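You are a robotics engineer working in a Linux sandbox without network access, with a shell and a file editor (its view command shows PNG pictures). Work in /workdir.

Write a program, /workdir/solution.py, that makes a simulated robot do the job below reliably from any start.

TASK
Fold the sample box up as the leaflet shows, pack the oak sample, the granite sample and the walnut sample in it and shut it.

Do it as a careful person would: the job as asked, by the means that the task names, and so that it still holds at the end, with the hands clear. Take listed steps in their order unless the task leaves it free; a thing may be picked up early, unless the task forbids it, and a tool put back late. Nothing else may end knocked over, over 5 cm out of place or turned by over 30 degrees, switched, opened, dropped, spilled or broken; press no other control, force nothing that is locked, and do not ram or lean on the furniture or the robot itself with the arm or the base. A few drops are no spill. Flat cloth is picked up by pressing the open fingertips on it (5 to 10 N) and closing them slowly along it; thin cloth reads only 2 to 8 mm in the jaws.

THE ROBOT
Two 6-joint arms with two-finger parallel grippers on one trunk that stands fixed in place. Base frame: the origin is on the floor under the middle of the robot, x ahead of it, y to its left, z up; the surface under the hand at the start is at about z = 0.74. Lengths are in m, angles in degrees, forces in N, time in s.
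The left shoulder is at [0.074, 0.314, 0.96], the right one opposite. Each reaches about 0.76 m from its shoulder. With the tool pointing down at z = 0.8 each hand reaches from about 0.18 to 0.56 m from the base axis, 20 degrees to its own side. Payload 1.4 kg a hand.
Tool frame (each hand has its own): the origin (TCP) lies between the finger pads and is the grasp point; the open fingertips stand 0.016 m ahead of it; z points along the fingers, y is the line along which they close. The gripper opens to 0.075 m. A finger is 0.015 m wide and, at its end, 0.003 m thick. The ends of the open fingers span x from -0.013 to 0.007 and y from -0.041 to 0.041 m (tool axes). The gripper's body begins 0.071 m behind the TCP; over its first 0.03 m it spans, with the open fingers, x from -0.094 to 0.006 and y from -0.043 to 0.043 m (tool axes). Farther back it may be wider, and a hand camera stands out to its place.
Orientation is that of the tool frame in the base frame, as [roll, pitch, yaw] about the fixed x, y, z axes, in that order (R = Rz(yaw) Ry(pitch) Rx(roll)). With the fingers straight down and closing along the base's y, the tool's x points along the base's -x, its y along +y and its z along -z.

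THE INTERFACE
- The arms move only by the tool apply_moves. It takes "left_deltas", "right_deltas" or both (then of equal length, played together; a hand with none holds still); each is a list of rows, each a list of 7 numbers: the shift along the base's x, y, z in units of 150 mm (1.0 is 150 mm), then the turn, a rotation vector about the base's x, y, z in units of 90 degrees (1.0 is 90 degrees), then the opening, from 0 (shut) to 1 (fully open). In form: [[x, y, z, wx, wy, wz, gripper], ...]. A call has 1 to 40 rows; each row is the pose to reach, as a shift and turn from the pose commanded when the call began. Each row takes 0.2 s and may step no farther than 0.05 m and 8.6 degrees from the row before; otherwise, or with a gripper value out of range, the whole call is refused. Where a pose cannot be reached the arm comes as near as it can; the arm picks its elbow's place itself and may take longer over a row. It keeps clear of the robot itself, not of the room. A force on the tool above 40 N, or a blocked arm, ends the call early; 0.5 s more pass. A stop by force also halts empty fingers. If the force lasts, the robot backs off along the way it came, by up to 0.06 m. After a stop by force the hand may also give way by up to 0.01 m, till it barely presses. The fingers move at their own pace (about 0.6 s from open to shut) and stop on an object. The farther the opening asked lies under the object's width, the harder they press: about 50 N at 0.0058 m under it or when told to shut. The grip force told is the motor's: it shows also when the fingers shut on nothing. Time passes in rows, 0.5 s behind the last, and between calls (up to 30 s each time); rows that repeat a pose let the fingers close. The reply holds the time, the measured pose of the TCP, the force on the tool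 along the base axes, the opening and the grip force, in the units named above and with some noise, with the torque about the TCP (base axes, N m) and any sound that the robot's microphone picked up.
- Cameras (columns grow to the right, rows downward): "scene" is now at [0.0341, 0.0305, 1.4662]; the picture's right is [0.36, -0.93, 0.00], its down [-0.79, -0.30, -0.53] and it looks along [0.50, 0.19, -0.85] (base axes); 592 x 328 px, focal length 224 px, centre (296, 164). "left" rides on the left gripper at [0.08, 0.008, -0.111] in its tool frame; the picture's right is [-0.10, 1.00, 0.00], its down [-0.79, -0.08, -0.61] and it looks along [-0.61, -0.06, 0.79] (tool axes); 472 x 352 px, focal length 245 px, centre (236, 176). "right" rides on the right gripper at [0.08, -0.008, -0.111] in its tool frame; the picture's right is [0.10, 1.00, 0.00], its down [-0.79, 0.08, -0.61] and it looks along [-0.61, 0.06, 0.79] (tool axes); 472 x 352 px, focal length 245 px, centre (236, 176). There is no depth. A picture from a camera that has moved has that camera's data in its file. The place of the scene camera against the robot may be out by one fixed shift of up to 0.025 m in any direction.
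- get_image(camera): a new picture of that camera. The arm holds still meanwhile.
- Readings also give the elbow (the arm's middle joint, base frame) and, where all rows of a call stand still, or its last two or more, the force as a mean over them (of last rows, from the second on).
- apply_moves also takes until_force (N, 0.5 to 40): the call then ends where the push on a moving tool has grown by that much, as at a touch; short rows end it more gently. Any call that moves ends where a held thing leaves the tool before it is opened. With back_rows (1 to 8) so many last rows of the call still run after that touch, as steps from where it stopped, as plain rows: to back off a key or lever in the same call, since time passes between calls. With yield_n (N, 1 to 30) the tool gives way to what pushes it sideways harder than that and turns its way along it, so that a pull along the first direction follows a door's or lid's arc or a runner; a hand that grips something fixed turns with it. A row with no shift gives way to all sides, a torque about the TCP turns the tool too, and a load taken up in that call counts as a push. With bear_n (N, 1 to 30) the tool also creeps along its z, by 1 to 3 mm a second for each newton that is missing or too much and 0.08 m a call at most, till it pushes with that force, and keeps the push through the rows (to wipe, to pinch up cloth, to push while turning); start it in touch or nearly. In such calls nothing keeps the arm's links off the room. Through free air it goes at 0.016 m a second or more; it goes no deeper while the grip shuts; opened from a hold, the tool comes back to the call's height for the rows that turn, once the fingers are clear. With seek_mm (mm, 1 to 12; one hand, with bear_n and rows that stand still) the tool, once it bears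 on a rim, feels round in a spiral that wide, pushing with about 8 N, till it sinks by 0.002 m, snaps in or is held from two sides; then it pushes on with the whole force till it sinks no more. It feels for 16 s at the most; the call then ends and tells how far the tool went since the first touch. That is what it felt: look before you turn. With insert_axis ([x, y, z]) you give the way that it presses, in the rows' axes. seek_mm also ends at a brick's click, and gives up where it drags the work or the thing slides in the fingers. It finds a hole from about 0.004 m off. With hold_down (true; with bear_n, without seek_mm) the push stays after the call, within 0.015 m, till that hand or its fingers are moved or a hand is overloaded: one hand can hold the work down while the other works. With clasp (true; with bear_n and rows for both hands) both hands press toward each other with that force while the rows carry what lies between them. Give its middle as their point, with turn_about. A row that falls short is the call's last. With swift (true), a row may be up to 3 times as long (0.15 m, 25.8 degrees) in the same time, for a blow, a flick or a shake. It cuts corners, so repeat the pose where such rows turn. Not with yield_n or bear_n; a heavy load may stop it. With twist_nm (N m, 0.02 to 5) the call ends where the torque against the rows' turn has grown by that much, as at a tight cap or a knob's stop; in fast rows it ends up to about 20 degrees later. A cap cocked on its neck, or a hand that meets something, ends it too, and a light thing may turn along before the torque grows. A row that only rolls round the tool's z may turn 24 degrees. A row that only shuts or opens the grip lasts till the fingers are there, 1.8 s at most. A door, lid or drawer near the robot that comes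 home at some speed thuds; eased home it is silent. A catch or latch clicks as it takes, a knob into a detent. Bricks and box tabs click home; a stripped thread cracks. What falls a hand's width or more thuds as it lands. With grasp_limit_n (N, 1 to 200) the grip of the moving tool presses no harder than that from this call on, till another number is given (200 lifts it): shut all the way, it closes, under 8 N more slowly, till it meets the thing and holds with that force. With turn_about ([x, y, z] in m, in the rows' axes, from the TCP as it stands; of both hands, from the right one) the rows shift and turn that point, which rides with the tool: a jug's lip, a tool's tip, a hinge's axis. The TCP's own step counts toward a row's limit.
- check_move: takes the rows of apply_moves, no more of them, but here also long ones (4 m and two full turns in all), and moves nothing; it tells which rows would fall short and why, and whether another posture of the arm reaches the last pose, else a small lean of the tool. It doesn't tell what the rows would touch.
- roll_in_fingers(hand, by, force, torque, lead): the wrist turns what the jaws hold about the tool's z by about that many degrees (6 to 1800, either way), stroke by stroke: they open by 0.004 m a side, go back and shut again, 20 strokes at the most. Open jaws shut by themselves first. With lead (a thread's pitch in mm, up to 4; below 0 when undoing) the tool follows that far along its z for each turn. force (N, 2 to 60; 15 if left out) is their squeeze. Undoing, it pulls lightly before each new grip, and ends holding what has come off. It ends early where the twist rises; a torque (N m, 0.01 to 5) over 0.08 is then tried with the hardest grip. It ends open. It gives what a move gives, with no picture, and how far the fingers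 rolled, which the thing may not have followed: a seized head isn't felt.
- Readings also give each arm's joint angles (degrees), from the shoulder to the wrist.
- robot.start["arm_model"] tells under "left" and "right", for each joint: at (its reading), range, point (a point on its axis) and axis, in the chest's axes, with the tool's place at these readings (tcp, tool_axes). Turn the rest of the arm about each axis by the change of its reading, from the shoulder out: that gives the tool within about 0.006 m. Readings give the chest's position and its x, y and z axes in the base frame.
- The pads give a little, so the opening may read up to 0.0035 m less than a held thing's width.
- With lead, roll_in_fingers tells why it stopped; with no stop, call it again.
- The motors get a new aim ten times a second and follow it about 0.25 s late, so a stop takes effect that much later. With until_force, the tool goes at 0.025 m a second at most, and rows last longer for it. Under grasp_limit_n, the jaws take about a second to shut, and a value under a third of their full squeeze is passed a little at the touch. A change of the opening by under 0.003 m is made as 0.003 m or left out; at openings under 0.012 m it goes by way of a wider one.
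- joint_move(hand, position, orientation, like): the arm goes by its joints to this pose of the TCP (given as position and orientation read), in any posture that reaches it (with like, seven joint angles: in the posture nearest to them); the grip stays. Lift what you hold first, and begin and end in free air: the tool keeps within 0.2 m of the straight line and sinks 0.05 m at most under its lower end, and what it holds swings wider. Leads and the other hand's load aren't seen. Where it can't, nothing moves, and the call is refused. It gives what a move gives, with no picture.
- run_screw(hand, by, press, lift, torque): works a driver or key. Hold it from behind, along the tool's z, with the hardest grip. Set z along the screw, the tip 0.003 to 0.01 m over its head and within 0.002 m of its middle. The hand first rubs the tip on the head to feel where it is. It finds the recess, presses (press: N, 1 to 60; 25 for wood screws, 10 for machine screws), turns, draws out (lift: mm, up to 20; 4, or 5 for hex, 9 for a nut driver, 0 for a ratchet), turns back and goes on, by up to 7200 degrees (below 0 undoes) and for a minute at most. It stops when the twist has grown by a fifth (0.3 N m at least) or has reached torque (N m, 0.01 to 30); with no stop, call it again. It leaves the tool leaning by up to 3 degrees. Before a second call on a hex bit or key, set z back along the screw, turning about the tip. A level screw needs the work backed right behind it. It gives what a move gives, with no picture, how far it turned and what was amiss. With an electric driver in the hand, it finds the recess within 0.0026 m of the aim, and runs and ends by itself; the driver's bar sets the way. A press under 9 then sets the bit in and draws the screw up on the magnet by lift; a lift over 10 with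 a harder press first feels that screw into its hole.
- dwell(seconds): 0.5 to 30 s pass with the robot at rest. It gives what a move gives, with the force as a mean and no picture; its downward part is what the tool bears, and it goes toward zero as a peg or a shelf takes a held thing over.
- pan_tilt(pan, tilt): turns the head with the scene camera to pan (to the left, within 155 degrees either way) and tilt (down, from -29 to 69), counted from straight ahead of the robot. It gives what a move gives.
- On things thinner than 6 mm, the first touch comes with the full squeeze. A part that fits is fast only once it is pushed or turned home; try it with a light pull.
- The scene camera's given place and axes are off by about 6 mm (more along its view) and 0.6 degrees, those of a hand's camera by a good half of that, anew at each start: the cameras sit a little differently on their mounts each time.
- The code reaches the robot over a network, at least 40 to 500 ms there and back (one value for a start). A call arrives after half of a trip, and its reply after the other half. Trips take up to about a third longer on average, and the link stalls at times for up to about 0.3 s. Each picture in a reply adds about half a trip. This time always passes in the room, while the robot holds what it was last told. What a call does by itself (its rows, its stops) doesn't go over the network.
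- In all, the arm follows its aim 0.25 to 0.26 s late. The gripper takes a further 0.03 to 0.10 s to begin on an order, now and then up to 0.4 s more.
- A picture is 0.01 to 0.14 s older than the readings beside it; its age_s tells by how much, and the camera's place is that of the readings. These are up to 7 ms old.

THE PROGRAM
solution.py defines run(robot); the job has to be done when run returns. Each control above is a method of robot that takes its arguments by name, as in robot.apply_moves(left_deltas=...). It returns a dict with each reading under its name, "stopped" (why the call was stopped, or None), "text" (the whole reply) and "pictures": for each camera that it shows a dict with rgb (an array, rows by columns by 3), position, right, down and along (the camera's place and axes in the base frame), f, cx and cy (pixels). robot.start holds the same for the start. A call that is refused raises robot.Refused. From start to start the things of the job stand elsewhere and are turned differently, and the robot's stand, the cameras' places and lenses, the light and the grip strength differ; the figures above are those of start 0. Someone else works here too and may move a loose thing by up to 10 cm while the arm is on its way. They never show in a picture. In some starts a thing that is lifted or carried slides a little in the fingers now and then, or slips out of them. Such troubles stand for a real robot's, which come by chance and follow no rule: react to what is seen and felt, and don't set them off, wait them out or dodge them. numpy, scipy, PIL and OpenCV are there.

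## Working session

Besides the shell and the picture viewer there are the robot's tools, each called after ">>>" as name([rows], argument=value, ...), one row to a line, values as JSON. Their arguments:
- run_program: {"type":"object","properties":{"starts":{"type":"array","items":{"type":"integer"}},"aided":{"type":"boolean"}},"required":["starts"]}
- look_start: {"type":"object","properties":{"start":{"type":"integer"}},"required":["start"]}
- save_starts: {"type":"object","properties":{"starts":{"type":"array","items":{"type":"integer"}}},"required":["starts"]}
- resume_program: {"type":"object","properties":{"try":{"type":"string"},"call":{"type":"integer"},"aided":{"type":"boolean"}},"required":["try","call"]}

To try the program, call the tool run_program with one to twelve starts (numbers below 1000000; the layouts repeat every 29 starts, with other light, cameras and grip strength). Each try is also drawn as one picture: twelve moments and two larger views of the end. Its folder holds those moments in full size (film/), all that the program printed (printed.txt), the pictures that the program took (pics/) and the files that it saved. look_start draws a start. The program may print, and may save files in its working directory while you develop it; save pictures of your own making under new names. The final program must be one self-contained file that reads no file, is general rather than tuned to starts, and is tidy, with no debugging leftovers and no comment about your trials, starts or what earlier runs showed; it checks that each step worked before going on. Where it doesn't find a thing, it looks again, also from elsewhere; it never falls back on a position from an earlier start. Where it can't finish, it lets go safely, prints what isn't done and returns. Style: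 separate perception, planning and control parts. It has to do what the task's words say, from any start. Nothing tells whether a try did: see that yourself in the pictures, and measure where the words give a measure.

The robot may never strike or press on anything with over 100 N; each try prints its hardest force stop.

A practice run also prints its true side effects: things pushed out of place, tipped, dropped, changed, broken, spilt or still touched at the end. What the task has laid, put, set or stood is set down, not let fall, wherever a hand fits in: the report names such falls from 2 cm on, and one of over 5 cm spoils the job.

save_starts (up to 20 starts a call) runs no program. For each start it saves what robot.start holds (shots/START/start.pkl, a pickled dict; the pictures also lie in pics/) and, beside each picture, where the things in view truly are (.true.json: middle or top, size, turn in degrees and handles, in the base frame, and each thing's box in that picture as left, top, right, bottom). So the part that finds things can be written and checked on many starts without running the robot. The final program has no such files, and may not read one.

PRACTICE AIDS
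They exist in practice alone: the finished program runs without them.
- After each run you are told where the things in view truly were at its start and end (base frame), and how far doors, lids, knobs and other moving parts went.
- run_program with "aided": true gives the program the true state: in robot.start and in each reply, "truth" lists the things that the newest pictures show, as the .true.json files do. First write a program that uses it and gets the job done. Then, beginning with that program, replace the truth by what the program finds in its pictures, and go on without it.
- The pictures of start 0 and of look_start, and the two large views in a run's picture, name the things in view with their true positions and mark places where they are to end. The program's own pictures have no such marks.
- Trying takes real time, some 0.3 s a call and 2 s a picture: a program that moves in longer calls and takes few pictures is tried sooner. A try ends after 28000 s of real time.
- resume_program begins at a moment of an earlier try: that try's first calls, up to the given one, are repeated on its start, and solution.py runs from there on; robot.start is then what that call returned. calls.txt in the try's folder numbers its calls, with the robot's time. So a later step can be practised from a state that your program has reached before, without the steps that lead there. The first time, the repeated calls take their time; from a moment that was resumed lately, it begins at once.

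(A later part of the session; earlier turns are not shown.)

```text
truly, at the end (base frame, m): sample box middle [0.371, -0.433, 0.753], turned -8.0 degrees; oak sample middle [0.679, 0.131, 0.758], turned -180.0 degrees; sample box inside top [0.371, -0.431, 0.754], turned -8.0 degrees; granite sample middle [0.68, 0.025, 0.758], turned -180.0 degrees; walnut sample middle [0.68, -0.081, 0.758], turned -180.0 degrees; sample box inner wall middle [0.36, -0.508, 0.822], turned to 67.1 degrees (shut 90.0, open 0.0); sample box lid flap middle [0.413, -0.148, 0.742], turned to 1.3 degrees (shut 90.0, open 0.0); sample box wall top middle [0.356, -0.529, 0.809], turned to 22.9 degrees (shut 90.0, open 0.0); sample box front wall middle [0.358, -0.519, 0.783], turned to 58.5 degrees (shut 90.0, open 0.0); sample box left front ear middle [0.287, -0.492, 0.787], turned to 88.7 degrees (shut 90.0, open 0.0); sample box lid middle [0.4, -0.238, 0.741], turned to 3.2 degrees (shut 90.0, open 0.0); sample box right front ear middle [0.435, -0.513, 0.788], turned to 90.1 degrees (shut 90.0, open 0.0); sample box left side middle [0.269, -0.415, 0.777], turned to 85.3 degrees (shut 90.0, open 0.0); sample box left lid wing middle [0.286, -0.218, 0.742], turned to 0.1 degrees (shut 90.0, open 0.0); sample box right lid wing middle [0.515, -0.252, 0.742], turned to 0.1 degrees (shut 90.0, open 0.0); sample box right side middle [0.474, -0.446, 0.777], turned to 83.9 degrees (shut 90.0, open 0.0)
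truly, parts that move: sample box front wall turns from 90 (shut) to 0 (open) degrees: -0 at the start, -0 to 92.4 on the way, 58.5 at the end; sample box wall top turns from 90 (shut) to 0 (open) degrees: -0 at the start, -9.4 to 98.3 on the way, 22.9 at the end; sample box inner wall turns from 90 (shut) to 0 (open) degrees: -0 at the start, -0 to 118.8 on the way, 67.1 at the end; sample box left front ear turns from 90 (shut) to 0 (open) degrees: -0 at the start, -10.1 to 162.6 on the way, 88.7 at the end; sample box left side turns from 90 (shut) to 0 (open) degrees: 0 at the start, 0 to 91.6 on the way, 85.3 at the end; sample box right front ear turns from 90 (shut) to 0 (open) degrees: -0 at the start, -8.9 to 167.7 on the way, 90.1 at the end; sample box right side turns from 90 (shut) to 0 (open) degrees: 0 at the start, 0 to 94.2 on the way, 83.9 at the end; sample box back wall turns from 90 (shut) to 0 (open) degrees: -0 at the start, -0.7 to 0.7 on the way, -0 at the end
[374] TROUBLE the inner wall does not stay in ['roll_front_wall:1937']
[438] LATE in 4
0@0 1@27 2@113 3@198 4@266 1239s

start 147: the program ran to its end; ended at 1030 s after 551 calls; force stops 0; side effects: sample box lid is still touched; picture: runs/086_start147/film.png
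truly, at the start (base frame, m): sample box middle [0.454, -0.297, 0.741], turned -126.0 degrees; oak sample middle [0.657, 0.135, 0.758], turned -178.0 degrees; sample box inside top [0.456, -0.298, 0.743], turned -126.0 degrees; granite sample middle [0.661, 0.029, 0.758], turned -178.0 degrees; walnut sample middle [0.665, -0.077, 0.758], turned -178.0 degrees; sample box inner wall middle [0.328, -0.204, 0.741], turned to -0.0 degrees (shut 90.0, open 0.0); sample box wall top middle [0.35, -0.22, 0.741], turned to -0.0 degrees (shut 90.0, open 0.0); sample box front wall middle [0.373, -0.236, 0.741], turned to -0.0 degrees (shut 90.0, open 0.0); sample box right front ear middle [0.297, -0.337, 0.741], turned to -0.0 degrees (shut 90.0, open 0.0); sample box left front ear middle [0.447, -0.134, 0.741], turned to -0.0 degrees (shut 90.0, open 0.0); sample box right side middle [0.379, -0.398, 0.741], turned to 0.0 degrees (shut 90.0, open 0.0); sample box left side middle [0.529, -0.195, 0.741], turned to 0.0 degrees (shut 90.0, open 0.0); sample box back wall middle [0.536, -0.357, 0.741], turned to -0.0 degrees (shut 90.0, open 0.0); sample box right back ear middle [0.461, -0.458, 0.741], turned to 0.0 degrees (shut 90.0, open 0.0); sample box left back ear middle [0.61, -0.255, 0.741], turned to 0.0 degrees (shut 90.0, open 0.0); orange work t-shirt middle [0.437, 0.073, 0.751], its own corners (two of the hem, then the upper outer ends) [[0.392, 0.23, 0.749], [0.484, 0.23, 0.75], [0.537, 0.128, 0.75], [0.336, 0.128, 0.75]], the middle of its top edge [0.437, 0.256, 0.742], 28% lying open
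truly, at the end (base frame, m): sample box middle [0.377, -0.449, 0.741], turned -5.0 degrees; oak sample middle [0.657, 0.135, 0.758], turned -178.0 degrees; sample box inside top [0.378, -0.447, 0.743], turned -5.0 degrees; granite sample middle [0.661, 0.029, 0.758], turned -178.0 degrees; walnut sample middle [0.665, -0.077, 0.758], turned -178.0 degrees; sample box lid flap middle [0.401, -0.161, 0.742], turned to 0.4 degrees (shut 90.0, open 0.0); sample box lid middle [0.393, -0.252, 0.742], turned to -0.1 degrees (shut 90.0, open 0.0); sample box left lid wing middle [0.278, -0.24, 0.742], turned to 0.1 degrees (shut 90.0, open 0.0); sample box right lid wing middle [0.509, -0.259, 0.742], turned to 0.1 degrees (shut 90.0, open 0.0); sample box back wall middle [0.386, -0.348, 0.742], turned to 0.0 degrees (shut 90.0, open 0.0); sample box left back ear middle [0.277, -0.34, 0.766], turned to -11.3 degrees (shut 90.0, open 0.0); sample box right back ear middle [0.493, -0.358, 0.766], turned to -8.3 degrees (shut 90.0, open 0.0); sample box left side middle [0.274, -0.441, 0.766], turned to 85.8 degrees (shut 90.0, open 0.0); orange work t-shirt middle [0.437, 0.073, 0.751], its own corners (two of the hem, then the upper outer ends) [[0.392, 0.23, 0.749], [0.484, 0.23, 0.75], [0.537, 0.128, 0.75], [0.336, 0.128, 0.75]], the middle of its top edge [0.437, 0.256, 0.742], 28% lying open; sample box right side middle [0.481, -0.457, 0.766], turned to 85.0 degrees (shut 90.0, open 0.0); sample box left front ear middle [0.297, -0.517, 0.768], turned to 87.3 degrees (shut 90.0, open 0.0)
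truly, parts that move: sample box inner wall turns from 90 (shut) to 0 (open) degrees: -0 at the start, -1.9 to 20.5 on the way, 4.9 at the end; sample box wall top turns from 90 (shut) to 0 (open) degrees: -0 at the start, -0.2 to 85.5 on the way, 28.6 at the end; sample box front wall turns from 90 (shut) to 0 (open) degrees: -0 at the start, -0 to 94.2 on the way, 37.4 at the end; sample box right front ear turns from 90 (shut) to 0 (open) degrees: -0 at the start, -8.2 to 166.4 on the way, 89.1 at the end; sample box left front ear turns from 90 (shut) to 0 (open) degrees: -0 at the start, -11.3 to 161.9 on the way, 87.3 at the end; sample box right side turns from 90 (shut) to 0 (open) degrees: 0 at the start, 0 to 95.4 on the way, 85 at the end; sample box left side turns from 90 (shut) to 0 (open) degrees: 0 at the start, 0 to 95.6 on the way, 85.8 at the end; sample box back wall turns from 90 (shut) to 0 (open) degrees: -0 at the start, -0.1 to 0.2 on the way, 0 at the end
[401] TROUBLE the tabs do not click home ['lock_front_wall:1948']
[476] TROUBLE the tabs do not click home ['lock_front_wall:1948']
[551] TROUBLE the tabs do not click home ['lock_front_wall:1948']
[551] GAVE UP in 5 the tabs do not click home
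0@0 1@27 2@126 3@223 4@291 5@339 1534s

start 152: the program ran to its end; ended at 260 s after 120 calls; force stops 3, the hardest at 40 N; side effects: work tee was pushed out of place; sample box right side is still touched; picture: runs/086_start152/film.png
truly, at the start (base frame, m): sample box middle [0.418, -0.229, 0.742], turned -114.0 degrees; oak sample middle [0.651, 0.146, 0.758], turned -179.0 degrees; sample box inside top [0.419, -0.23, 0.744], turned -114.0 degrees; granite sample middle [0.654, 0.04, 0.758], turned -179.0 degrees; walnut sample middle [0.656, -0.066, 0.758], turned -179.0 degrees; sample box front wall middle [0.325, -0.189, 0.742], turned to -0.1 degrees (shut 90.0, open 0.0); sample box wall top middle [0.3, -0.177, 0.742], turned to -0.0 degrees (shut 90.0, open 0.0); sample box inner wall middle [0.275, -0.166, 0.742], turned to -0.0 degrees (shut 90.0, open 0.0); sample box right front ear middle [0.273, -0.304, 0.742], turned to -0.0 degrees (shut 90.0, open 0.0); sample box right side middle [0.367, -0.345, 0.742], turned to 0.0 degrees (shut 90.0, open 0.0); sample box left front ear middle [0.375, -0.073, 0.744], turned to 1.0 degrees (shut 90.0, open 0.0); sample box left side middle [0.469, -0.114, 0.743], turned to 0.0 degrees (shut 90.0, open 0.0); sample box back wall middle [0.511, -0.27, 0.742], turned to 0.0 degrees (shut 90.0, open 0.0); sample box right back ear middle [0.459, -0.385, 0.742], turned to 0.1 degrees (shut 90.0, open 0.0); sample box left back ear middle [0.561, -0.155, 0.743], turned to -0.0 degrees (shut 90.0, open 0.0); sample box lid middle [0.598, -0.309, 0.742], turned to 0.0 degrees (shut 90.0, open 0.0)
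truly, at the end (base frame, m): sample box middle [0.398, -0.448, 0.742], turned -41.0 degrees; oak sample middle [0.651, 0.146, 0.758], turned -179.0 degrees; sample box inside top [0.399, -0.447, 0.744], turned -41.0 degrees; granite sample middle [0.654, 0.04, 0.758], turned -179.0 degrees; walnut sample middle [0.656, -0.066, 0.758], turned -179.0 degrees; sample box right side middle [0.475, -0.516, 0.766], turned to 89.6 degrees (shut 90.0, open 0.0); sample box right back ear middle [0.542, -0.441, 0.766], turned to -1.1 degrees (shut 90.0, open 0.0); sample box back wall middle [0.465, -0.372, 0.742], turned to 0.2 degrees (shut 90.0, open 0.0); sample box right lid wing middle [0.618, -0.375, 0.742], turned to 0.3 degrees (shut 90.0, open 0.0); sample box front wall middle [0.331, -0.524, 0.743], turned to 0.5 degrees (shut 90.0, open 0.0); sample box lid middle [0.529, -0.3, 0.742], turned to 0.0 degrees (shut 90.0, open 0.0); sample box left side middle [0.304, -0.365, 0.743], turned to -1.5 degrees (shut 90.0, open 0.0); sample box left back ear middle [0.37, -0.289, 0.743], turned to 0.3 degrees (shut 90.0, open 0.0); sample box left front ear middle [0.236, -0.442, 0.741], turned to -3.5 degrees (shut 90.0, open 0.0); sample box left lid wing middle [0.444, -0.222, 0.743], turned to 0.4 degrees (shut 90.0, open 0.0); sample box lid flap middle [0.589, -0.232, 0.742], turned to 0.0 degrees (shut 90.0, open 0.0)
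truly, parts that move: sample box front wall turns from 90 (shut) to 0 (open) degrees: -0.1 at the start, -0.3 to 0.5 on the way, 0.5 at the end; sample box wall top turns from 90 (shut) to 0 (open) degrees: -0 at the start, -0.1 to -0 on the way, 0 at the end; sample box inner wall turns from 90 (shut) to 0 (open) degrees: -0 at the start, -0 to -0 on the way, 0 at the end; sample box right front ear turns from 90 (shut) to 0 (open) degrees: -0 at the start, -1.1 to -0 on the way, -1.1 at the end; sample box right side turns from 90 (shut) to 0 (open) degrees: 0 at the start, 0 to 94.1 on the way, 89.6 at the end; sample box left front ear turns from 90 (shut) to 0 (open) degrees: 1 at the start, -3.5 to 1.8 on the way, -3.5 at the end; sample box left side turns from 90 (shut) to 0 (open) degrees: 0 at the start, -1.5 to 2 on the way, -1.5 at the end; sample box back wall turns from 90 (shut) to 0 (open) degrees: 0 at the start, 0 to 0.2 on the way, 0.2 at the end
[33] says: stopped in row 11 (right hand): the force on the tool passed its limit at 40 N (the readings are from after the stop); the commanded pose is now the measured one
[62] says: stopped in row 9 (right hand): the force on the tool passed its limit at 40 N (the readings are from after the stop); the commanded pose is now the measured one
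[91] says: stopped in row 25 (right hand): the force on the tool passed its limit at 40 N (the readings are from after the stop); the commanded pose is now the measured one
[114] under [ 0.4 -0.   0.7]
[121] LATE in 1
0@0 1@27 1511s

start 130: the program ran to its end; ended at 322 s after 160 calls; force stops 1, the hardest at 60 N; side effects: work tee was pushed out of place; picture: runs/086_start130/film.png
truly, at the start (base frame, m): sample box middle [0.374, -0.258, 0.742], turned -112.0 degrees; oak sample middle [0.586, 0.134, 0.758], turned 170.0 degrees; sample box inside top [0.375, -0.259, 0.743], turned -112.0 degrees; granite sample middle [0.568, 0.029, 0.758], turned 170.0 degrees; walnut sample middle [0.55, -0.075, 0.758], turned 170.0 degrees; sample box front wall middle [0.28, -0.22, 0.742], turned to -0.0 degrees (shut 90.0, open 0.0); sample box wall top middle [0.254, -0.21, 0.742], turned to -0.0 degrees (shut 90.0, open 0.0); sample box inner wall middle [0.229, -0.2, 0.742], turned to -0.0 degrees (shut 90.0, open 0.0); sample box right front ear middle [0.232, -0.337, 0.742], turned to -0.0 degrees (shut 90.0, open 0.0); sample box right side middle [0.326, -0.375, 0.742], turned to 0.0 degrees (shut 90.0, open 0.0); sample box left front ear middle [0.326, -0.103, 0.743], turned to 2.0 degrees (shut 90.0, open 0.0); sample box left side middle [0.421, -0.141, 0.742], turned to 0.0 degrees (shut 90.0, open 0.0); sample box back wall middle [0.468, -0.296, 0.741], turned to 0.0 degrees (shut 90.0, open 0.0); sample box right back ear middle [0.42, -0.413, 0.741], turned to 0.0 degrees (shut 90.0, open 0.0); sample box left back ear middle [0.514, -0.179, 0.742], turned to 0.0 degrees (shut 90.0, open 0.0); orange work t-shirt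 middle [0.337, 0.073, 0.751], its own corners (two of the hem, then the upper outer ends) [[0.292, 0.23, 0.749], [0.384, 0.23, 0.75], [0.437, 0.128, 0.75], [0.236, 0.128, 0.75]], the middle of its top edge [0.337, 0.256, 0.742], 28% lying open
truly, at the end (base frame, m): sample box middle [0.412, -0.441, 0.745], turned -42.0 degrees; oak sample middle [0.586, 0.134, 0.758], turned 170.0 degrees; sample box inside top [0.413, -0.44, 0.746], turned -42.0 degrees; granite sample middle [0.568, 0.029, 0.758], turned 170.0 degrees; walnut sample middle [0.55, -0.075, 0.758], turned 170.0 degrees; sample box left back ear middle [0.385, -0.282, 0.742], turned to 1.8 degrees (shut 90.0, open 0.0); sample box left front ear middle [0.25, -0.433, 0.749], turned to -1.1 degrees (shut 90.0, open 0.0); sample box back wall middle [0.479, -0.366, 0.742], turned to 2.1 degrees (shut 90.0, open 0.0); sample box front wall middle [0.344, -0.517, 0.749], turned to -0.3 degrees (shut 90.0, open 0.0); orange work t-shirt middle [0.25, -0.286, 0.752], its own corners (two of the hem, then the upper outer ends) [[0.208, -0.128, 0.749], [0.304, -0.132, 0.75], [0.351, -0.237, 0.75], [0.152, -0.23, 0.75]], the middle of its top edge [0.258, -0.107, 0.742], 26% lying open; sample box wall top middle [0.326, -0.537, 0.75], turned to 0.1 degrees (shut 90.0, open 0.0); sample box right side middle [0.491, -0.51, 0.769], turned to 82.5 degrees (shut 90.0, open 0.0); sample box inner wall middle [0.308, -0.558, 0.751], turned to 0.1 degrees (shut 90.0, open 0.0); sample box left lid wing middle [0.459, -0.215, 0.742], turned to 0.2 degrees (shut 90.0, open 0.0); sample box right back ear middle [0.56, -0.438, 0.764], turned to -8.2 degrees (shut 90.0, open 0.0); sample box right front ear middle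 [0.426, -0.589, 0.773], turned to -8.3 degrees (shut 90.0, open 0.0)
truly, parts that move: sample box front wall turns from 90 (shut) to 0 (open) degrees: -0 at the start, -0.3 to 0.3 on the way, -0.3 at the end; sample box wall top turns from 90 (shut) to 0 (open) degrees: -0 at the start, -0 to 0.1 on the way, 0.1 at the end; sample box inner wall turns from 90 (shut) to 0 (open) degrees: -0 at the start, -0 to 0.1 on the way, 0.1 at the end; sample box right front ear turns from 90 (shut) to 0 (open) degrees: -0 at the start, -8.3 to 0.6 on the way, -8.3 at the end; sample box right side turns from 90 (shut) to 0 (open) degrees: 0 at the start, 0 to 91.7 on the way, 82.5 at the end; sample box left front ear turns from 90 (shut) to 0 (open) degrees: 2 at the start, -1.1 to 4.2 on the way, -1.1 at the end; sample box left side turns from 90 (shut) to 0 (open) degrees: 0 at the start, -1.3 to 0.6 on the way, 0 at the end; sample box back wall turns from 90 (shut) to 0 (open) degrees: 0 at the start, 0 to 2.1 on the way, 2.1 at the end
[63] under [ 0.3 -0.1  0.7]
[131] says: stopped in row 8 (right hand): the held thing left the tool; the commanded pose is now the measured one
[143] says: stopped in row 15 (right hand): the force on the tool passed its limit at 60 N (the readings are from after the stop); the commanded pose is now the measured one
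[161] LATE in 2
0@0 1@27 2@126 2684s

start 132: the program ran to its end; ended at 1250 s after 570 calls; force stops 0; side effects: sample box lid is still touched; work tee is still touched; picture: runs/086_start132/film.png
truly, at the start (base frame, m): sample box middle [0.463, -0.272, 0.741], turned -109.0 degrees; oak sample middle [0.569, 0.176, 0.758], turned -180.0 degrees; sample box inside top [0.465, -0.273, 0.743], turned -109.0 degrees; granite sample middle [0.57, 0.07, 0.758], turned -180.0 degrees; walnut sample middle [0.571, -0.036, 0.758], turned -180.0 degrees; sample box wall top middle [0.341, -0.23, 0.741], turned to -0.0 degrees (shut 90.0, open 0.0); sample box inner wall middle [0.316, -0.221, 0.741], turned to -0.0 degrees (shut 90.0, open 0.0); sample box front wall middle [0.368, -0.239, 0.741], turned to -0.0 degrees (shut 90.0, open 0.0); sample box left front ear middle [0.408, -0.12, 0.741], turned to -0.0 degrees (shut 90.0, open 0.0); sample box right front ear middle [0.325, -0.358, 0.741], turned to -0.0 degrees (shut 90.0, open 0.0); sample box left side middle [0.505, -0.153, 0.741], turned to 0.0 degrees (shut 90.0, open 0.0); sample box right side middle [0.422, -0.392, 0.741], turned to 0.0 degrees (shut 90.0, open 0.0); sample box back wall middle [0.559, -0.306, 0.741], turned to -0.0 degrees (shut 90.0, open 0.0); sample box left back ear middle [0.6, -0.186, 0.741], turned to 0.0 degrees (shut 90.0, open 0.0); orange work t-shirt middle [0.387, 0.073, 0.751], its own corners (two of the hem, then the upper outer ends) [[0.342, 0.23, 0.749], [0.434, 0.23, 0.75], [0.487, 0.128, 0.75], [0.286, 0.128, 0.75]], the middle of its top edge [0.387, 0.256, 0.742], 28% lying open; sample box right back ear middle [0.517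, -0.424, 0.741], turned to 0.0 degrees (shut 90.0, open 0.0)
truly, at the end (base frame, m): sample box middle [0.38, -0.394, 0.786], turned -7.0 degrees; oak sample middle [0.569, 0.176, 0.758], turned -180.0 degrees; sample box inside top [0.38, -0.391, 0.787], turned -7.0 degrees; granite sample middle [0.57, 0.07, 0.758], turned -180.0 degrees; walnut sample middle [0.571, -0.036, 0.758], turned -180.0 degrees; sample box lid flap middle [0.413, -0.121, 0.742], turned to 2.5 degrees (shut 90.0, open 0.0); sample box lid middle [0.402, -0.212, 0.741], turned to -0.0 degrees (shut 90.0, open 0.0); sample box left lid wing middle [0.306, -0.198, 0.76], turned to 90.6 degrees (shut 90.0, open 0.0); sample box right lid wing middle [0.498, -0.221, 0.76], turned to 91.0 degrees (shut 90.0, open 0.0); sample box back wall middle [0.39, -0.308, 0.741], turned to 35.9 degrees (shut 90.0, open 0.0); orange work t-shirt middle [0.386, 0.069, 0.75], its own corners (two of the hem, then the upper outer ends) [[0.343, 0.228, 0.749], [0.434, 0.227, 0.75], [0.486, 0.123, 0.75], [0.286, 0.126, 0.75]], the middle of its top edge [0.388, 0.253, 0.742], 28% lying open; sample box left back ear middle [0.315, -0.309, 0.762], turned to 85.0 degrees (shut 90.0, open 0.0); sample box right back ear middle [0.462, -0.329, 0.762], turned to 87.6 degrees (shut 90.0, open 0.0); sample board middle [0.57, 0.07, 0.744], turned -180.0 degrees; sample box left side middle [0.28, -0.367, 0.806], turned to 88.7 degrees (shut 90.0, open 0.0); sample box right side middle [0.482, -0.391, 0.806], turned to 91.4 degrees (shut 90.0, open 0.0)
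truly, parts that move: sample box wall top turns from 90 (shut) to 0 (open) degrees: -0 at the start, -0.1 to 98.1 on the way, 79.8 at the end; sample box inner wall turns from 90 (shut) to 0 (open) degrees: -0 at the start, -0 to 110 on the way, 99.3 at the end; sample box front wall turns from 90 (shut) to 0 (open) degrees: -0 at the start, -0 to 90.8 on the way, 89.5 at the end; sample box left front ear turns from 90 (shut) to 0 (open) degrees: -0 at the start, -14.3 to 161.6 on the way, 89.6 at the end; sample box right front ear turns from 90 (shut) to 0 (open) degrees: -0 at the start, -10 to 167.4 on the way, 89.6 at the end; sample box left side turns from 90 (shut) to 0 (open) degrees: 0 at the start, 0 to 99.1 on the way, 88.7 at the end; sample box right side turns from 90 (shut) to 0 (open) degrees: 0 at the start, 0 to 91.6 on the way, 91.4 at the end; sample box back wall turns from 90 (shut) to 0 (open) degrees: -0 at the start, -0.5 to 90.5 on the way, 35.9 at the end
[351] says: heard: click, click
[571] LATE in 8
0@0 1@27 2@126 3@211 4@288 5@337 6@359 7@403 8@420 2830s

start 126: the program ran to its end; ended at 1600 s after 657 calls; force stops 0; side effects: none; picture: runs/086_start126/film.png
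truly, at the start (base frame, m): sample box middle [0.401, -0.206, 0.741], turned -115.0 degrees; oak sample middle [0.593, 0.279, 0.758], turned 173.0 degrees; sample box inside top [0.402, -0.207, 0.743], turned -115.0 degrees; granite sample middle [0.581, 0.174, 0.758], turned 173.0 degrees; walnut sample middle [0.568, 0.069, 0.758], turned 173.0 degrees; sample box wall top middle [0.283, -0.152, 0.741], turned to -0.0 degrees (shut 90.0, open 0.0); sample box front wall middle [0.309, -0.164, 0.741], turned to -0.0 degrees (shut 90.0, open 0.0); sample box inner wall middle [0.258, -0.141, 0.741], turned to -0.0 degrees (shut 90.0, open 0.0); sample box left front ear middle [0.36, -0.049, 0.741], turned to -0.0 degrees (shut 90.0, open 0.0); sample box left side middle [0.453, -0.091, 0.741], turned to 0.0 degrees (shut 90.0, open 0.0); sample box right front ear middle [0.255, -0.278, 0.741], turned to -0.0 degrees (shut 90.0, open 0.0); sample box right side middle [0.348, -0.321, 0.741], turned to 0.0 degrees (shut 90.0, open 0.0); sample box back wall middle [0.493, -0.248, 0.741], turned to -0.0 degrees (shut 90.0, open 0.0); sample box left back ear middle [0.545, -0.133, 0.741], turned to 0.0 degrees (shut 90.0, open 0.0); sample box right back ear middle [0.44, -0.363, 0.741], turned to 0.0 degrees (shut 90.0, open 0.0); orange work t-shirt middle [0.337, 0.223, 0.751], its own corners (two of the hem, then the upper outer ends) [[0.292, 0.38, 0.749], [0.384, 0.38, 0.75], [0.437, 0.278, 0.75], [0.236, 0.278, 0.75]], the middle of its top edge [0.337, 0.406, 0.742], 28% lying open
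truly, at the end (base frame, m): sample box middle [0.339, -0.154, 0.741], turned 0.0 degrees; walnut sample middle [0.287, -0.149, 0.752], turned 180.0 degrees; orange work t-shirt middle [0.337, 0.223, 0.751], its own corners (two of the hem, then the upper outer ends) [[0.292, 0.38, 0.749], [0.384, 0.38, 0.75], [0.437, 0.278, 0.75], [0.236, 0.278, 0.75]], the middle of its top edge [0.337, 0.406, 0.742], 28% lying open; sample box wall top middle [0.339, -0.228, 0.791], turned to 80.4 degrees (shut 90.0, open 0.0); sample box front wall middle [0.339, -0.231, 0.766], turned to 89.5 degrees (shut 90.0, open 0.0); sample box inner wall middle [0.339, -0.224, 0.768], turned to 98.7 degrees (shut 90.0, open 0.0); sample box lid flap middle [0.339, -0.22, 0.765], turned to 85.0 degrees (shut 90.0, open 0.0); sample box left side middle [0.237, -0.155, 0.766], turned to 89.7 degrees (shut 90.0, open 0.0); sample box lid middle [0.339, -0.147, 0.788], turned to 94.7 degrees (shut 90.0, open 0.0); sample box left lid wing middle [0.242, -0.15, 0.769], turned to 89.9 degrees (shut 90.0, open 0.0); sample box right side middle [0.44, -0.154, 0.766], turned to 91.3 degrees (shut 90.0, open 0.0); sample box right lid wing middle [0.436, -0.15, 0.769], turned to 90.4 degrees (shut 90.0, open 0.0)
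truly, parts that move: sample box wall top turns from 90 (shut) to 0 (open) degrees: -0 at the start, -0.2 to 98.2 on the way, 80.4 at the end; sample box front wall turns from 90 (shut) to 0 (open) degrees: -0 at the start, -0 to 91.1 on the way, 89.5 at the end; sample box inner wall turns from 90 (shut) to 0 (open) degrees: -0 at the start, -0.3 to 109.9 on the way, 98.7 at the end; sample box left front ear turns from 90 (shut) to 0 (open) degrees: -0 at the start, -13 to 159.4 on the way, 89.6 at the end; sample box left side turns from 90 (shut) to 0 (open) degrees: 0 at the start, 0 to 91.6 on the way, 89.7 at the end; sample box right front ear turns from 90 (shut) to 0 (open) degrees: -0 at the start, -9.1 to 162.4 on the way, 89.6 at the end; sample box right side turns from 90 (shut) to 0 (open) degrees: 0 at the start, 0 to 91.7 on the way, 91.3 at the end; sample box back wall turns from 90 (shut) to 0 (open) degrees: -0 at the start, -0.5 to 90.5 on the way, 87.6 at the end
[345] says: heard: click, click
[657] DONE
0@0 1@27 2@138 3@237 4@305 5@353 6@359 7@383 8@400 9@546 10@561 11@586 12@611 13@636 2255s

start 119: the program ran to its end; ended at 1109 s after 543 calls; force stops 0; side effects: sample box lid is still touched; picture: runs/086_start119/film.png
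truly, at the start (base frame, m): sample box middle [0.443, -0.255, 0.741], turned -110.0 degrees; oak sample middle [0.553, 0.227, 0.758], turned 178.0 degrees; sample box inside top [0.445, -0.255, 0.743], turned -110.0 degrees; granite sample middle [0.549, 0.121, 0.758], turned 178.0 degrees; walnut sample middle [0.544, 0.015, 0.758], turned 178.0 degrees; sample box wall top middle [0.322, -0.21, 0.741], turned to -0.0 degrees (shut 90.0, open 0.0); sample box front wall middle [0.349, -0.22, 0.741], turned to -0.0 degrees (shut 90.0, open 0.0); sample box inner wall middle [0.297, -0.2, 0.741], turned to -0.0 degrees (shut 90.0, open 0.0); sample box right front ear middle [0.304, -0.337, 0.741], turned to -0.0 degrees (shut 90.0, open 0.0); sample box left front ear middle [0.391, -0.101, 0.741], turned to -0.0 degrees (shut 90.0, open 0.0); sample box right side middle [0.4, -0.373, 0.741], turned to 0.0 degrees (shut 90.0, open 0.0); sample box left side middle [0.487, -0.137, 0.741], turned to 0.0 degrees (shut 90.0, open 0.0); sample box back wall middle [0.538, -0.29, 0.741], turned to -0.0 degrees (shut 90.0, open 0.0); orange work t-shirt middle [0.337, 0.173, 0.751], its own corners (two of the hem, then the upper outer ends) [[0.292, 0.33, 0.749], [0.384, 0.33, 0.75], [0.437, 0.228, 0.75], [0.236, 0.228, 0.75]], the middle of its top edge [0.337, 0.356, 0.742], 28% lying open; sample box right back ear middle [0.494, -0.408, 0.741], turned to 0.0 degrees (shut 90.0, open 0.0); sample box left back ear middle [0.582, -0.172, 0.741], turned to 0.0 degrees (shut 90.0, open 0.0)
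truly, at the end (base frame, m): sample box middle [0.392, -0.34, 0.742], turned 0.0 degrees; sample box inside top [0.392, -0.338, 0.743], turned 0.0 degrees; granite sample middle [0.549, 0.121, 0.758], turned 178.0 degrees; walnut sample middle [0.544, 0.015, 0.758], turned 178.0 degrees; sample box lid flap middle [0.39, -0.051, 0.742], turned to 1.1 degrees (shut 90.0, open 0.0); sample box lid middle [0.391, -0.143, 0.741], turned to -0.0 degrees (shut 90.0, open 0.0); sample box left lid wing middle [0.275, -0.141, 0.742], turned to 0.1 degrees (shut 90.0, open 0.0); sample box right lid wing middle [0.506, -0.139, 0.742], turned to 0.1 degrees (shut 90.0, open 0.0); sample box back wall middle [0.391, -0.239, 0.741], turned to -0.0 degrees (shut 90.0, open 0.0); sample box left back ear middle [0.283, -0.24, 0.765], turned to -9.6 degrees (shut 90.0, open 0.0); sample box right back ear middle [0.5, -0.239, 0.765], turned to -8.9 degrees (shut 90.0, open 0.0); sample board middle [0.549, 0.121, 0.744], turned 178.0 degrees; orange work t-shirt middle [0.337, 0.173, 0.751], its own corners (two of the hem, then the upper outer ends) [[0.292, 0.33, 0.749], [0.384, 0.33, 0.75], [0.437, 0.228, 0.75], [0.236, 0.228, 0.75]], the middle of its top edge [0.337, 0.356, 0.742], 28% lying open; sample box left side middle [0.288, -0.341, 0.766], turned to 84.5 degrees (shut 90.0, open 0.0); sample box right side middle [0.496, -0.339, 0.766], turned to 83.4 degrees (shut 90.0, open 0.0); sample box left front ear middle [0.318, -0.416, 0.769], turned to 86.4 degrees (shut 90.0, open 0.0)
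truly, parts that move: sample box wall top turns from 90 (shut) to 0 (open) degrees: -0 at the start, -0 to 97.9 on the way, 41.9 at the end; sample box front wall turns from 90 (shut) to 0 (open) degrees: -0 at the start, -0 to 91.2 on the way, 13.2 at the end; sample box inner wall turns from 90 (shut) to 0 (open) degrees: -0 at the start, -0 to 110.1 on the way, 51.3 at the end; sample box right front ear turns from 90 (shut) to 0 (open) degrees: -0 at the start, -9.7 to 161.4 on the way, 86.7 at the end; sample box left front ear turns from 90 (shut) to 0 (open) degrees: -0 at the start, -9.9 to 161.5 on the way, 86.4 at the end; sample box right side turns from 90 (shut) to 0 (open) degrees: 0 at the start, 0 to 91.5 on the way, 83.4 at the end; sample box left side turns from 90 (shut) to 0 (open) degrees: 0 at the start, 0 to 93.3 on the way, 84.5 at the end; sample box back wall turns from 90 (shut) to 0 (open) degrees: -0 at the start, -0.4 to 0.2 on the way, -0 at the end
[342] says: stopped in row 10 (right hand): the held thing left the tool; the commanded pose is now the measured one
[393] TROUBLE the tabs do not click home ['lock_front_wall:1948']
[468] TROUBLE the tabs do not click home ['lock_front_wall:1948']
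[543] TROUBLE the tabs do not click home ['lock_front_wall:1948']
[543] GAVE UP in 5 the tabs do not click home
0@0 1@27 2@126 3@211 4@279 5@328 1714s

start 120: the program ran to its end; ended at 1544 s after 736 calls; force stops 3, the hardest at 40 N; side effects: none; picture: runs/086_start120/film.png
truly, at the start (base frame, m): sample box middle [0.455, -0.202, 0.741], turned -80.0 degrees; oak sample middle [0.58, 0.24, 0.758], turned -178.0 degrees; sample box inside top [0.456, -0.201, 0.743], turned -80.0 degrees; granite sample middle [0.583, 0.134, 0.758], turned -178.0 degrees; walnut sample middle [0.587, 0.028, 0.758], turned -178.0 degrees; sample box inner wall middle [0.301, -0.228, 0.741], turned to -0.0 degrees (shut 90.0, open 0.0); sample box wall top middle [0.327, -0.223, 0.741], turned to -0.0 degrees (shut 90.0, open 0.0); sample box left front ear middle [0.332, -0.095, 0.741], turned to -0.0 degrees (shut 90.0, open 0.0); sample box front wall middle [0.355, -0.219, 0.741], turned to -0.0 degrees (shut 90.0, open 0.0); sample box left side middle [0.433, -0.077, 0.741], turned to 0.0 degrees (shut 90.0, open 0.0); sample box right front ear middle [0.375, -0.343, 0.741], turned to -0.0 degrees (shut 90.0, open 0.0); sample box right side middle [0.476, -0.326, 0.741], turned to 0.0 degrees (shut 90.0, open 0.0); sample box left back ear middle [0.533, -0.06, 0.741], turned to 0.0 degrees (shut 90.0, open 0.0); sample box back wall middle [0.555, -0.184, 0.741], turned to -0.0 degrees (shut 90.0, open 0.0); orange work t-shirt middle [0.387, 0.173, 0.751], its own corners (two of the hem, then the upper outer ends) [[0.342, 0.33, 0.749], [0.434, 0.33, 0.75], [0.487, 0.228, 0.75], [0.286, 0.228, 0.75]], the middle of its top edge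 [0.387, 0.356, 0.742], 28% lying open; sample box lid middle [0.649, -0.168, 0.741], turned to 0.0 degrees (shut 90.0, open 0.0)
truly, at the end (base frame, m): sample box middle [0.362, -0.165, 0.741], turned 1.0 degrees; oak sample middle [0.424, -0.166, 0.752], turned -178.0 degrees; sample box inside top [0.362, -0.163, 0.743], turned 1.0 degrees; granite sample middle [0.364, -0.163, 0.752], turned -178.0 degrees; walnut sample middle [0.306, -0.17, 0.752], turned -178.0 degrees; orange work t-shirt middle [0.387, 0.173, 0.751], its own corners (two of the hem, then the upper outer ends) [[0.342, 0.33, 0.749], [0.434, 0.33, 0.75], [0.487, 0.228, 0.75], [0.286, 0.228, 0.75]], the middle of its top edge [0.387, 0.356, 0.742], 28% lying open; sample box wall top middle [0.363, -0.238, 0.791], turned to 88.5 degrees (shut 90.0, open 0.0); sample box front wall middle [0.363, -0.241, 0.766], turned to 89.4 degrees (shut 90.0, open 0.0); sample box inner wall middle [0.363, -0.234, 0.767], turned to 90.7 degrees (shut 90.0, open 0.0); sample box lid flap middle [0.363, -0.23, 0.769], turned to 86.7 degrees (shut 90.0, open 0.0); sample box left side middle [0.261, -0.166, 0.766], turned to 89.7 degrees (shut 90.0, open 0.0); sample box left lid wing middle [0.265, -0.162, 0.771], turned to 90.8 degrees (shut 90.0, open 0.0); sample box lid middle [0.362, -0.158, 0.79], turned to 92.9 degrees (shut 90.0, open 0.0); sample box right side middle [0.464, -0.163, 0.766], turned to 90.0 degrees (shut 90.0, open 0.0); sample box left back ear middle [0.287, -0.092, 0.766], turned to 89.4 degrees (shut 90.0, open 0.0); sample board middle [0.585, 0.14, 0.744], turned -177.0 degrees
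truly, parts that move: sample box inner wall turns from 90 (shut) to 0 (open) degrees: -0 at the start, -0.8 to 108.4 on the way, 90.7 at the end; sample box wall top turns from 90 (shut) to 0 (open) degrees: -0 at the start, -0.6 to 98.2 on the way, 88.5 at the end; sample box left front ear turns from 90 (shut) to 0 (open) degrees: -0 at the start, -7.4 to 159.8 on the way, 89.6 at the end; sample box front wall turns from 90 (shut) to 0 (open) degrees: -0 at the start, -0.1 to 91.3 on the way, 89.4 at the end; sample box left side turns from 90 (shut) to 0 (open) degrees: 0 at the start, 0 to 92.3 on the way, 89.7 at the end; sample box right front ear turns from 90 (shut) to 0 (open) degrees: -0 at the start, -7.9 to 163 on the way, 89.6 at the end; sample box right side turns from 90 (shut) to 0 (open) degrees: 0 at the start, 0 to 92.8 on the way, 90 at the end; sample box left back ear turns from 90 (shut) to 0 (open) degrees: 0 at the start, -7.6 to 157.9 on the way, 89.4 at the end
[57] says: stopped in row 11 (right hand): the force on the tool passed its limit at 40 N (the readings are from after the stop); the commanded pose is now the measured one
[173] says: stopped in row 11 (right hand): the force on the tool passed its limit at 40 N (the readings are from after the stop); the commanded pose is now the measured one
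[202] says: stopped in row 7 (right hand): the force on the tool passed its limit at 40 N (the readings are from after the stop); the commanded pose is now the measured one
[406] says: heard: click, click
[736] DONE
0@0 1@27 2@167 3@286 4@354 5@401 6@415 7@439 8@456 9@625 10@640 11@665 12@690 13@715 2167s

start 122: the program ran to its end; ended at 834 s after 465 calls; force stops 1, the hardest at 40 N; side effects: sample box roll is still touched; sample box lid is still touched; picture: runs/086_start122/film.png
truly, at the start (base frame, m): sample box middle [0.398, -0.187, 0.741], turned -115.0 degrees; oak sample middle [0.568, 0.272, 0.758], turned -180.0 degrees; sample box inside top [0.4, -0.187, 0.743], turned -115.0 degrees; granite sample middle [0.569, 0.166, 0.758], turned -180.0 degrees; walnut sample middle [0.57, 0.06, 0.758], turned -180.0 degrees; orange work t-shirt middle [0.387, 0.173, 0.751], its own corners (two of the hem, then the upper outer ends) [[0.342, 0.33, 0.749], [0.434, 0.33, 0.75], [0.487, 0.228, 0.75], [0.286, 0.228, 0.75]], the middle of its top edge [0.387, 0.356, 0.742], 28% lying open; sample box front wall middle [0.306, -0.145, 0.741], turned to -0.0 degrees (shut 90.0, open 0.0); sample box wall top middle [0.281, -0.133, 0.741], turned to -0.0 degrees (shut 90.0, open 0.0); sample box inner wall middle [0.256, -0.122, 0.741], turned to -0.0 degrees (shut 90.0, open 0.0); sample box left front ear middle [0.358, -0.03, 0.741], turned to -0.0 degrees (shut 90.0, open 0.0); sample board middle [0.569, 0.166, 0.744], turned -180.0 degrees; sample box right front ear middle [0.253, -0.259, 0.741], turned to -0.0 degrees (shut 90.0, open 0.0); sample box left side middle [0.451, -0.072, 0.741], turned to 0.0 degrees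 (shut 90.0, open 0.0); sample box right side middle [0.346, -0.301, 0.741], turned to 0.0 degrees (shut 90.0, open 0.0); sample box back wall middle [0.49, -0.229, 0.741], turned to -0.0 degrees (shut 90.0, open 0.0); sample box left back ear middle [0.542, -0.114, 0.741], turned to 0.0 degrees (shut 90.0, open 0.0)
truly, at the end (base frame, m): sample box middle [0.403, -0.322, 0.751], turned -1.0 degrees; sample box inside top [0.403, -0.32, 0.752], turned -1.0 degrees; granite sample middle [0.569, 0.166, 0.758], turned -180.0 degrees; sample box inner wall middle [0.401, -0.398, 0.82], turned to 67.3 degrees (shut 90.0, open 0.0); sample box lid flap middle [0.41, -0.034, 0.742], turned to 1.1 degrees (shut 90.0, open 0.0); sample box wall top middle [0.401, -0.42, 0.806], turned to 22.1 degrees (shut 90.0, open 0.0); sample box front wall middle [0.401, -0.409, 0.78], turned to 59.1 degrees (shut 90.0, open 0.0); sample box left front ear middle [0.327, -0.392, 0.785], turned to 86.9 degrees (shut 90.0, open 0.0); sample box lid middle [0.408, -0.125, 0.741], turned to 2.6 degrees (shut 90.0, open 0.0); sample box right front ear middle [0.475, -0.396, 0.784], turned to 87.5 degrees (shut 90.0, open 0.0); sample box left side middle [0.299, -0.317, 0.775], turned to 84.8 degrees (shut 90.0, open 0.0); sample box left lid wing middle [0.292, -0.119, 0.742], turned to 0.1 degrees (shut 90.0, open 0.0); sample box right lid wing middle [0.523, -0.125, 0.741], turned to 0.1 degrees (shut 90.0, open 0.0); sample box right side middle [0.506, -0.322, 0.775], turned to 85.6 degrees (shut 90.0, open 0.0); sample box back wall middle [0.405, -0.221, 0.743], turned to 2.7 degrees (shut 90.0, open 0.0); sample box left back ear middle [0.298, -0.217, 0.765], turned to -8.6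 degrees (shut 90.0, open 0.0)
truly, parts that move: sample box front wall turns from 90 (shut) to 0 (open) degrees: -0 at the start, -0.1 to 93.9 on the way, 59.1 at the end; sample box wall top turns from 90 (shut) to 0 (open) degrees: -0 at the start, -9 to 98.4 on the way, 22.1 at the end; sample box inner wall turns from 90 (shut) to 0 (open) degrees: -0 at the start, -0.6 to 119.6 on the way, 67.3 at the end; sample box left front ear turns from 90 (shut) to 0 (open) degrees: -0 at the start, -8.6 to 160.1 on the way, 86.9 at the end; sample box right front ear turns from 90 (shut) to 0 (open) degrees: -0 at the start, -8.7 to 164 on the way, 87.5 at the end; sample box left side turns from 90 (shut) to 0 (open) degrees: 0 at the start, 0 to 92.5 on the way, 84.8 at the end; sample box right side turns from 90 (shut) to 0 (open) degrees: 0 at the start, 0 to 93.1 on the way, 85.6 at the end; sample box back wall turns from 90 (shut) to 0 (open) degrees: -0 at the start, -0.1 to 2.7 on the way, 2.7 at the end
[57] says: stopped in row 14 (right hand): the force on the tool passed its limit at 40 N (the readings are from after the stop); the commanded pose is now the measured one
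[80] under [0.3 0.  0.7]
[329] says: stopped in row 3 (right hand): the held thing left the tool; the commanded pose is now the measured one
[422] TROUBLE the inner wall does not stay in ['roll_front_wall:1937']
[465] LATE in 4
0@0 1@27 2@143 3@240 4@308 1405s

start 124: the program ran to its end; ended at 846 s after 437 calls; force stops 0; side effects: sample box roll is still touched; sample box lid is still touched; picture: runs/086_start124/film.png
truly, at the start (base frame, m): sample box middle [0.413, -0.183, 0.741], turned -108.0 degrees; oak sample middle [0.532, 0.275, 0.758], turned -177.0 degrees; sample box inside top [0.414, -0.184, 0.743], turned -108.0 degrees; granite sample middle [0.538, 0.169, 0.758], turned -177.0 degrees; walnut sample middle [0.544, 0.064, 0.758], turned -177.0 degrees; orange work t-shirt middle [0.337, 0.173, 0.751], its own corners (two of the hem, then the upper outer ends) [[0.292, 0.33, 0.749], [0.384, 0.33, 0.75], [0.437, 0.228, 0.75], [0.236, 0.228, 0.75]], the middle of its top edge [0.337, 0.356, 0.742], 28% lying open; sample box wall top middle [0.29, -0.143, 0.741], turned to -0.0 degrees (shut 90.0, open 0.0); sample box front wall middle [0.316, -0.152, 0.741], turned to -0.0 degrees (shut 90.0, open 0.0); sample box inner wall middle [0.264, -0.135, 0.741], turned to -0.0 degrees (shut 90.0, open 0.0); sample box left front ear middle [0.354, -0.032, 0.741], turned to -0.0 degrees (shut 90.0, open 0.0); sample box left side middle [0.452, -0.063, 0.741], turned to 0.0 degrees (shut 90.0, open 0.0); sample box right front ear middle [0.276, -0.271, 0.741], turned to -0.0 degrees (shut 90.0, open 0.0); sample board middle [0.538, 0.169, 0.744], turned -177.0 degrees; sample box right side middle [0.374,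 -0.303, 0.741], turned to 0.0 degrees (shut 90.0, open 0.0); sample box back wall middle [0.509, -0.215, 0.741], turned to -0.0 degrees (shut 90.0, open 0.0); sample box left back ear middle [0.548, -0.095, 0.741], turned to 0.0 degrees (shut 90.0, open 0.0)
truly, at the end (base frame, m): sample box middle [0.384, -0.327, 0.752], turned 1.0 degrees; sample box inside top [0.384, -0.325, 0.753], turned 1.0 degrees; granite sample middle [0.538, 0.169, 0.758], turned -177.0 degrees; walnut sample middle [0.544, 0.064, 0.758], turned -177.0 degrees; sample box inner wall middle [0.385, -0.402, 0.823], turned to 62.9 degrees (shut 90.0, open 0.0); sample box lid flap middle [0.382, -0.039, 0.742], turned to 0.5 degrees (shut 90.0, open 0.0); sample box wall top middle [0.385, -0.423, 0.809], turned to 22.3 degrees (shut 90.0, open 0.0); sample box front wall middle [0.385, -0.413, 0.783], turned to 60.1 degrees (shut 90.0, open 0.0); sample box left front ear middle [0.311, -0.4, 0.787], turned to 86.0 degrees (shut 90.0, open 0.0); sample box lid middle [0.382, -0.13, 0.741], turned to 3.0 degrees (shut 90.0, open 0.0); sample box right front ear middle [0.46, -0.397, 0.787], turned to 88.9 degrees (shut 90.0, open 0.0); sample box left side middle [0.281, -0.325, 0.777], turned to 85.8 degrees (shut 90.0, open 0.0); sample box left lid wing middle [0.267, -0.128, 0.742], turned to 0.2 degrees (shut 90.0, open 0.0); sample box right lid wing middle [0.498, -0.126, 0.742], turned to 0.1 degrees (shut 90.0, open 0.0); sample box right side middle [0.488, -0.324, 0.777], turned to 84.7 degrees (shut 90.0, open 0.0); sample box back wall middle [0.383, -0.226, 0.743], turned to 3.0 degrees (shut 90.0, open 0.0)
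truly, parts that move: sample box wall top turns from 90 (shut) to 0 (open) degrees: -0 at the start, -5.6 to 97.4 on the way, 22.3 at the end; sample box front wall turns from 90 (shut) to 0 (open) degrees: -0 at the start, -0 to 92.9 on the way, 60.1 at the end; sample box inner wall turns from 90 (shut) to 0 (open) degrees: -0 at the start, -0.5 to 109.5 on the way, 62.9 at the end; sample box left front ear turns from 90 (shut) to 0 (open) degrees: -0 at the start, -12.2 to 159.4 on the way, 86 at the end; sample box left side turns from 90 (shut) to 0 (open) degrees: 0 at the start, 0 to 98.4 on the way, 85.8 at the end; sample box right front ear turns from 90 (shut) to 0 (open) degrees: -0 at the start, -10.2 to 165.1 on the way, 88.9 at the end; sample box right side turns from 90 (shut) to 0 (open) degrees: 0 at the start, 0 to 92.4 on the way, 84.7 at the end; sample box back wall turns from 90 (shut) to 0 (open) degrees: -0 at the start, -0.3 to 3 on the way, 3 at the end
[373] TROUBLE the inner wall does not stay in ['roll_front_wall:1937']
[437] LATE in 4
0@0 1@27 2@113 3@197 4@265 1327s
```

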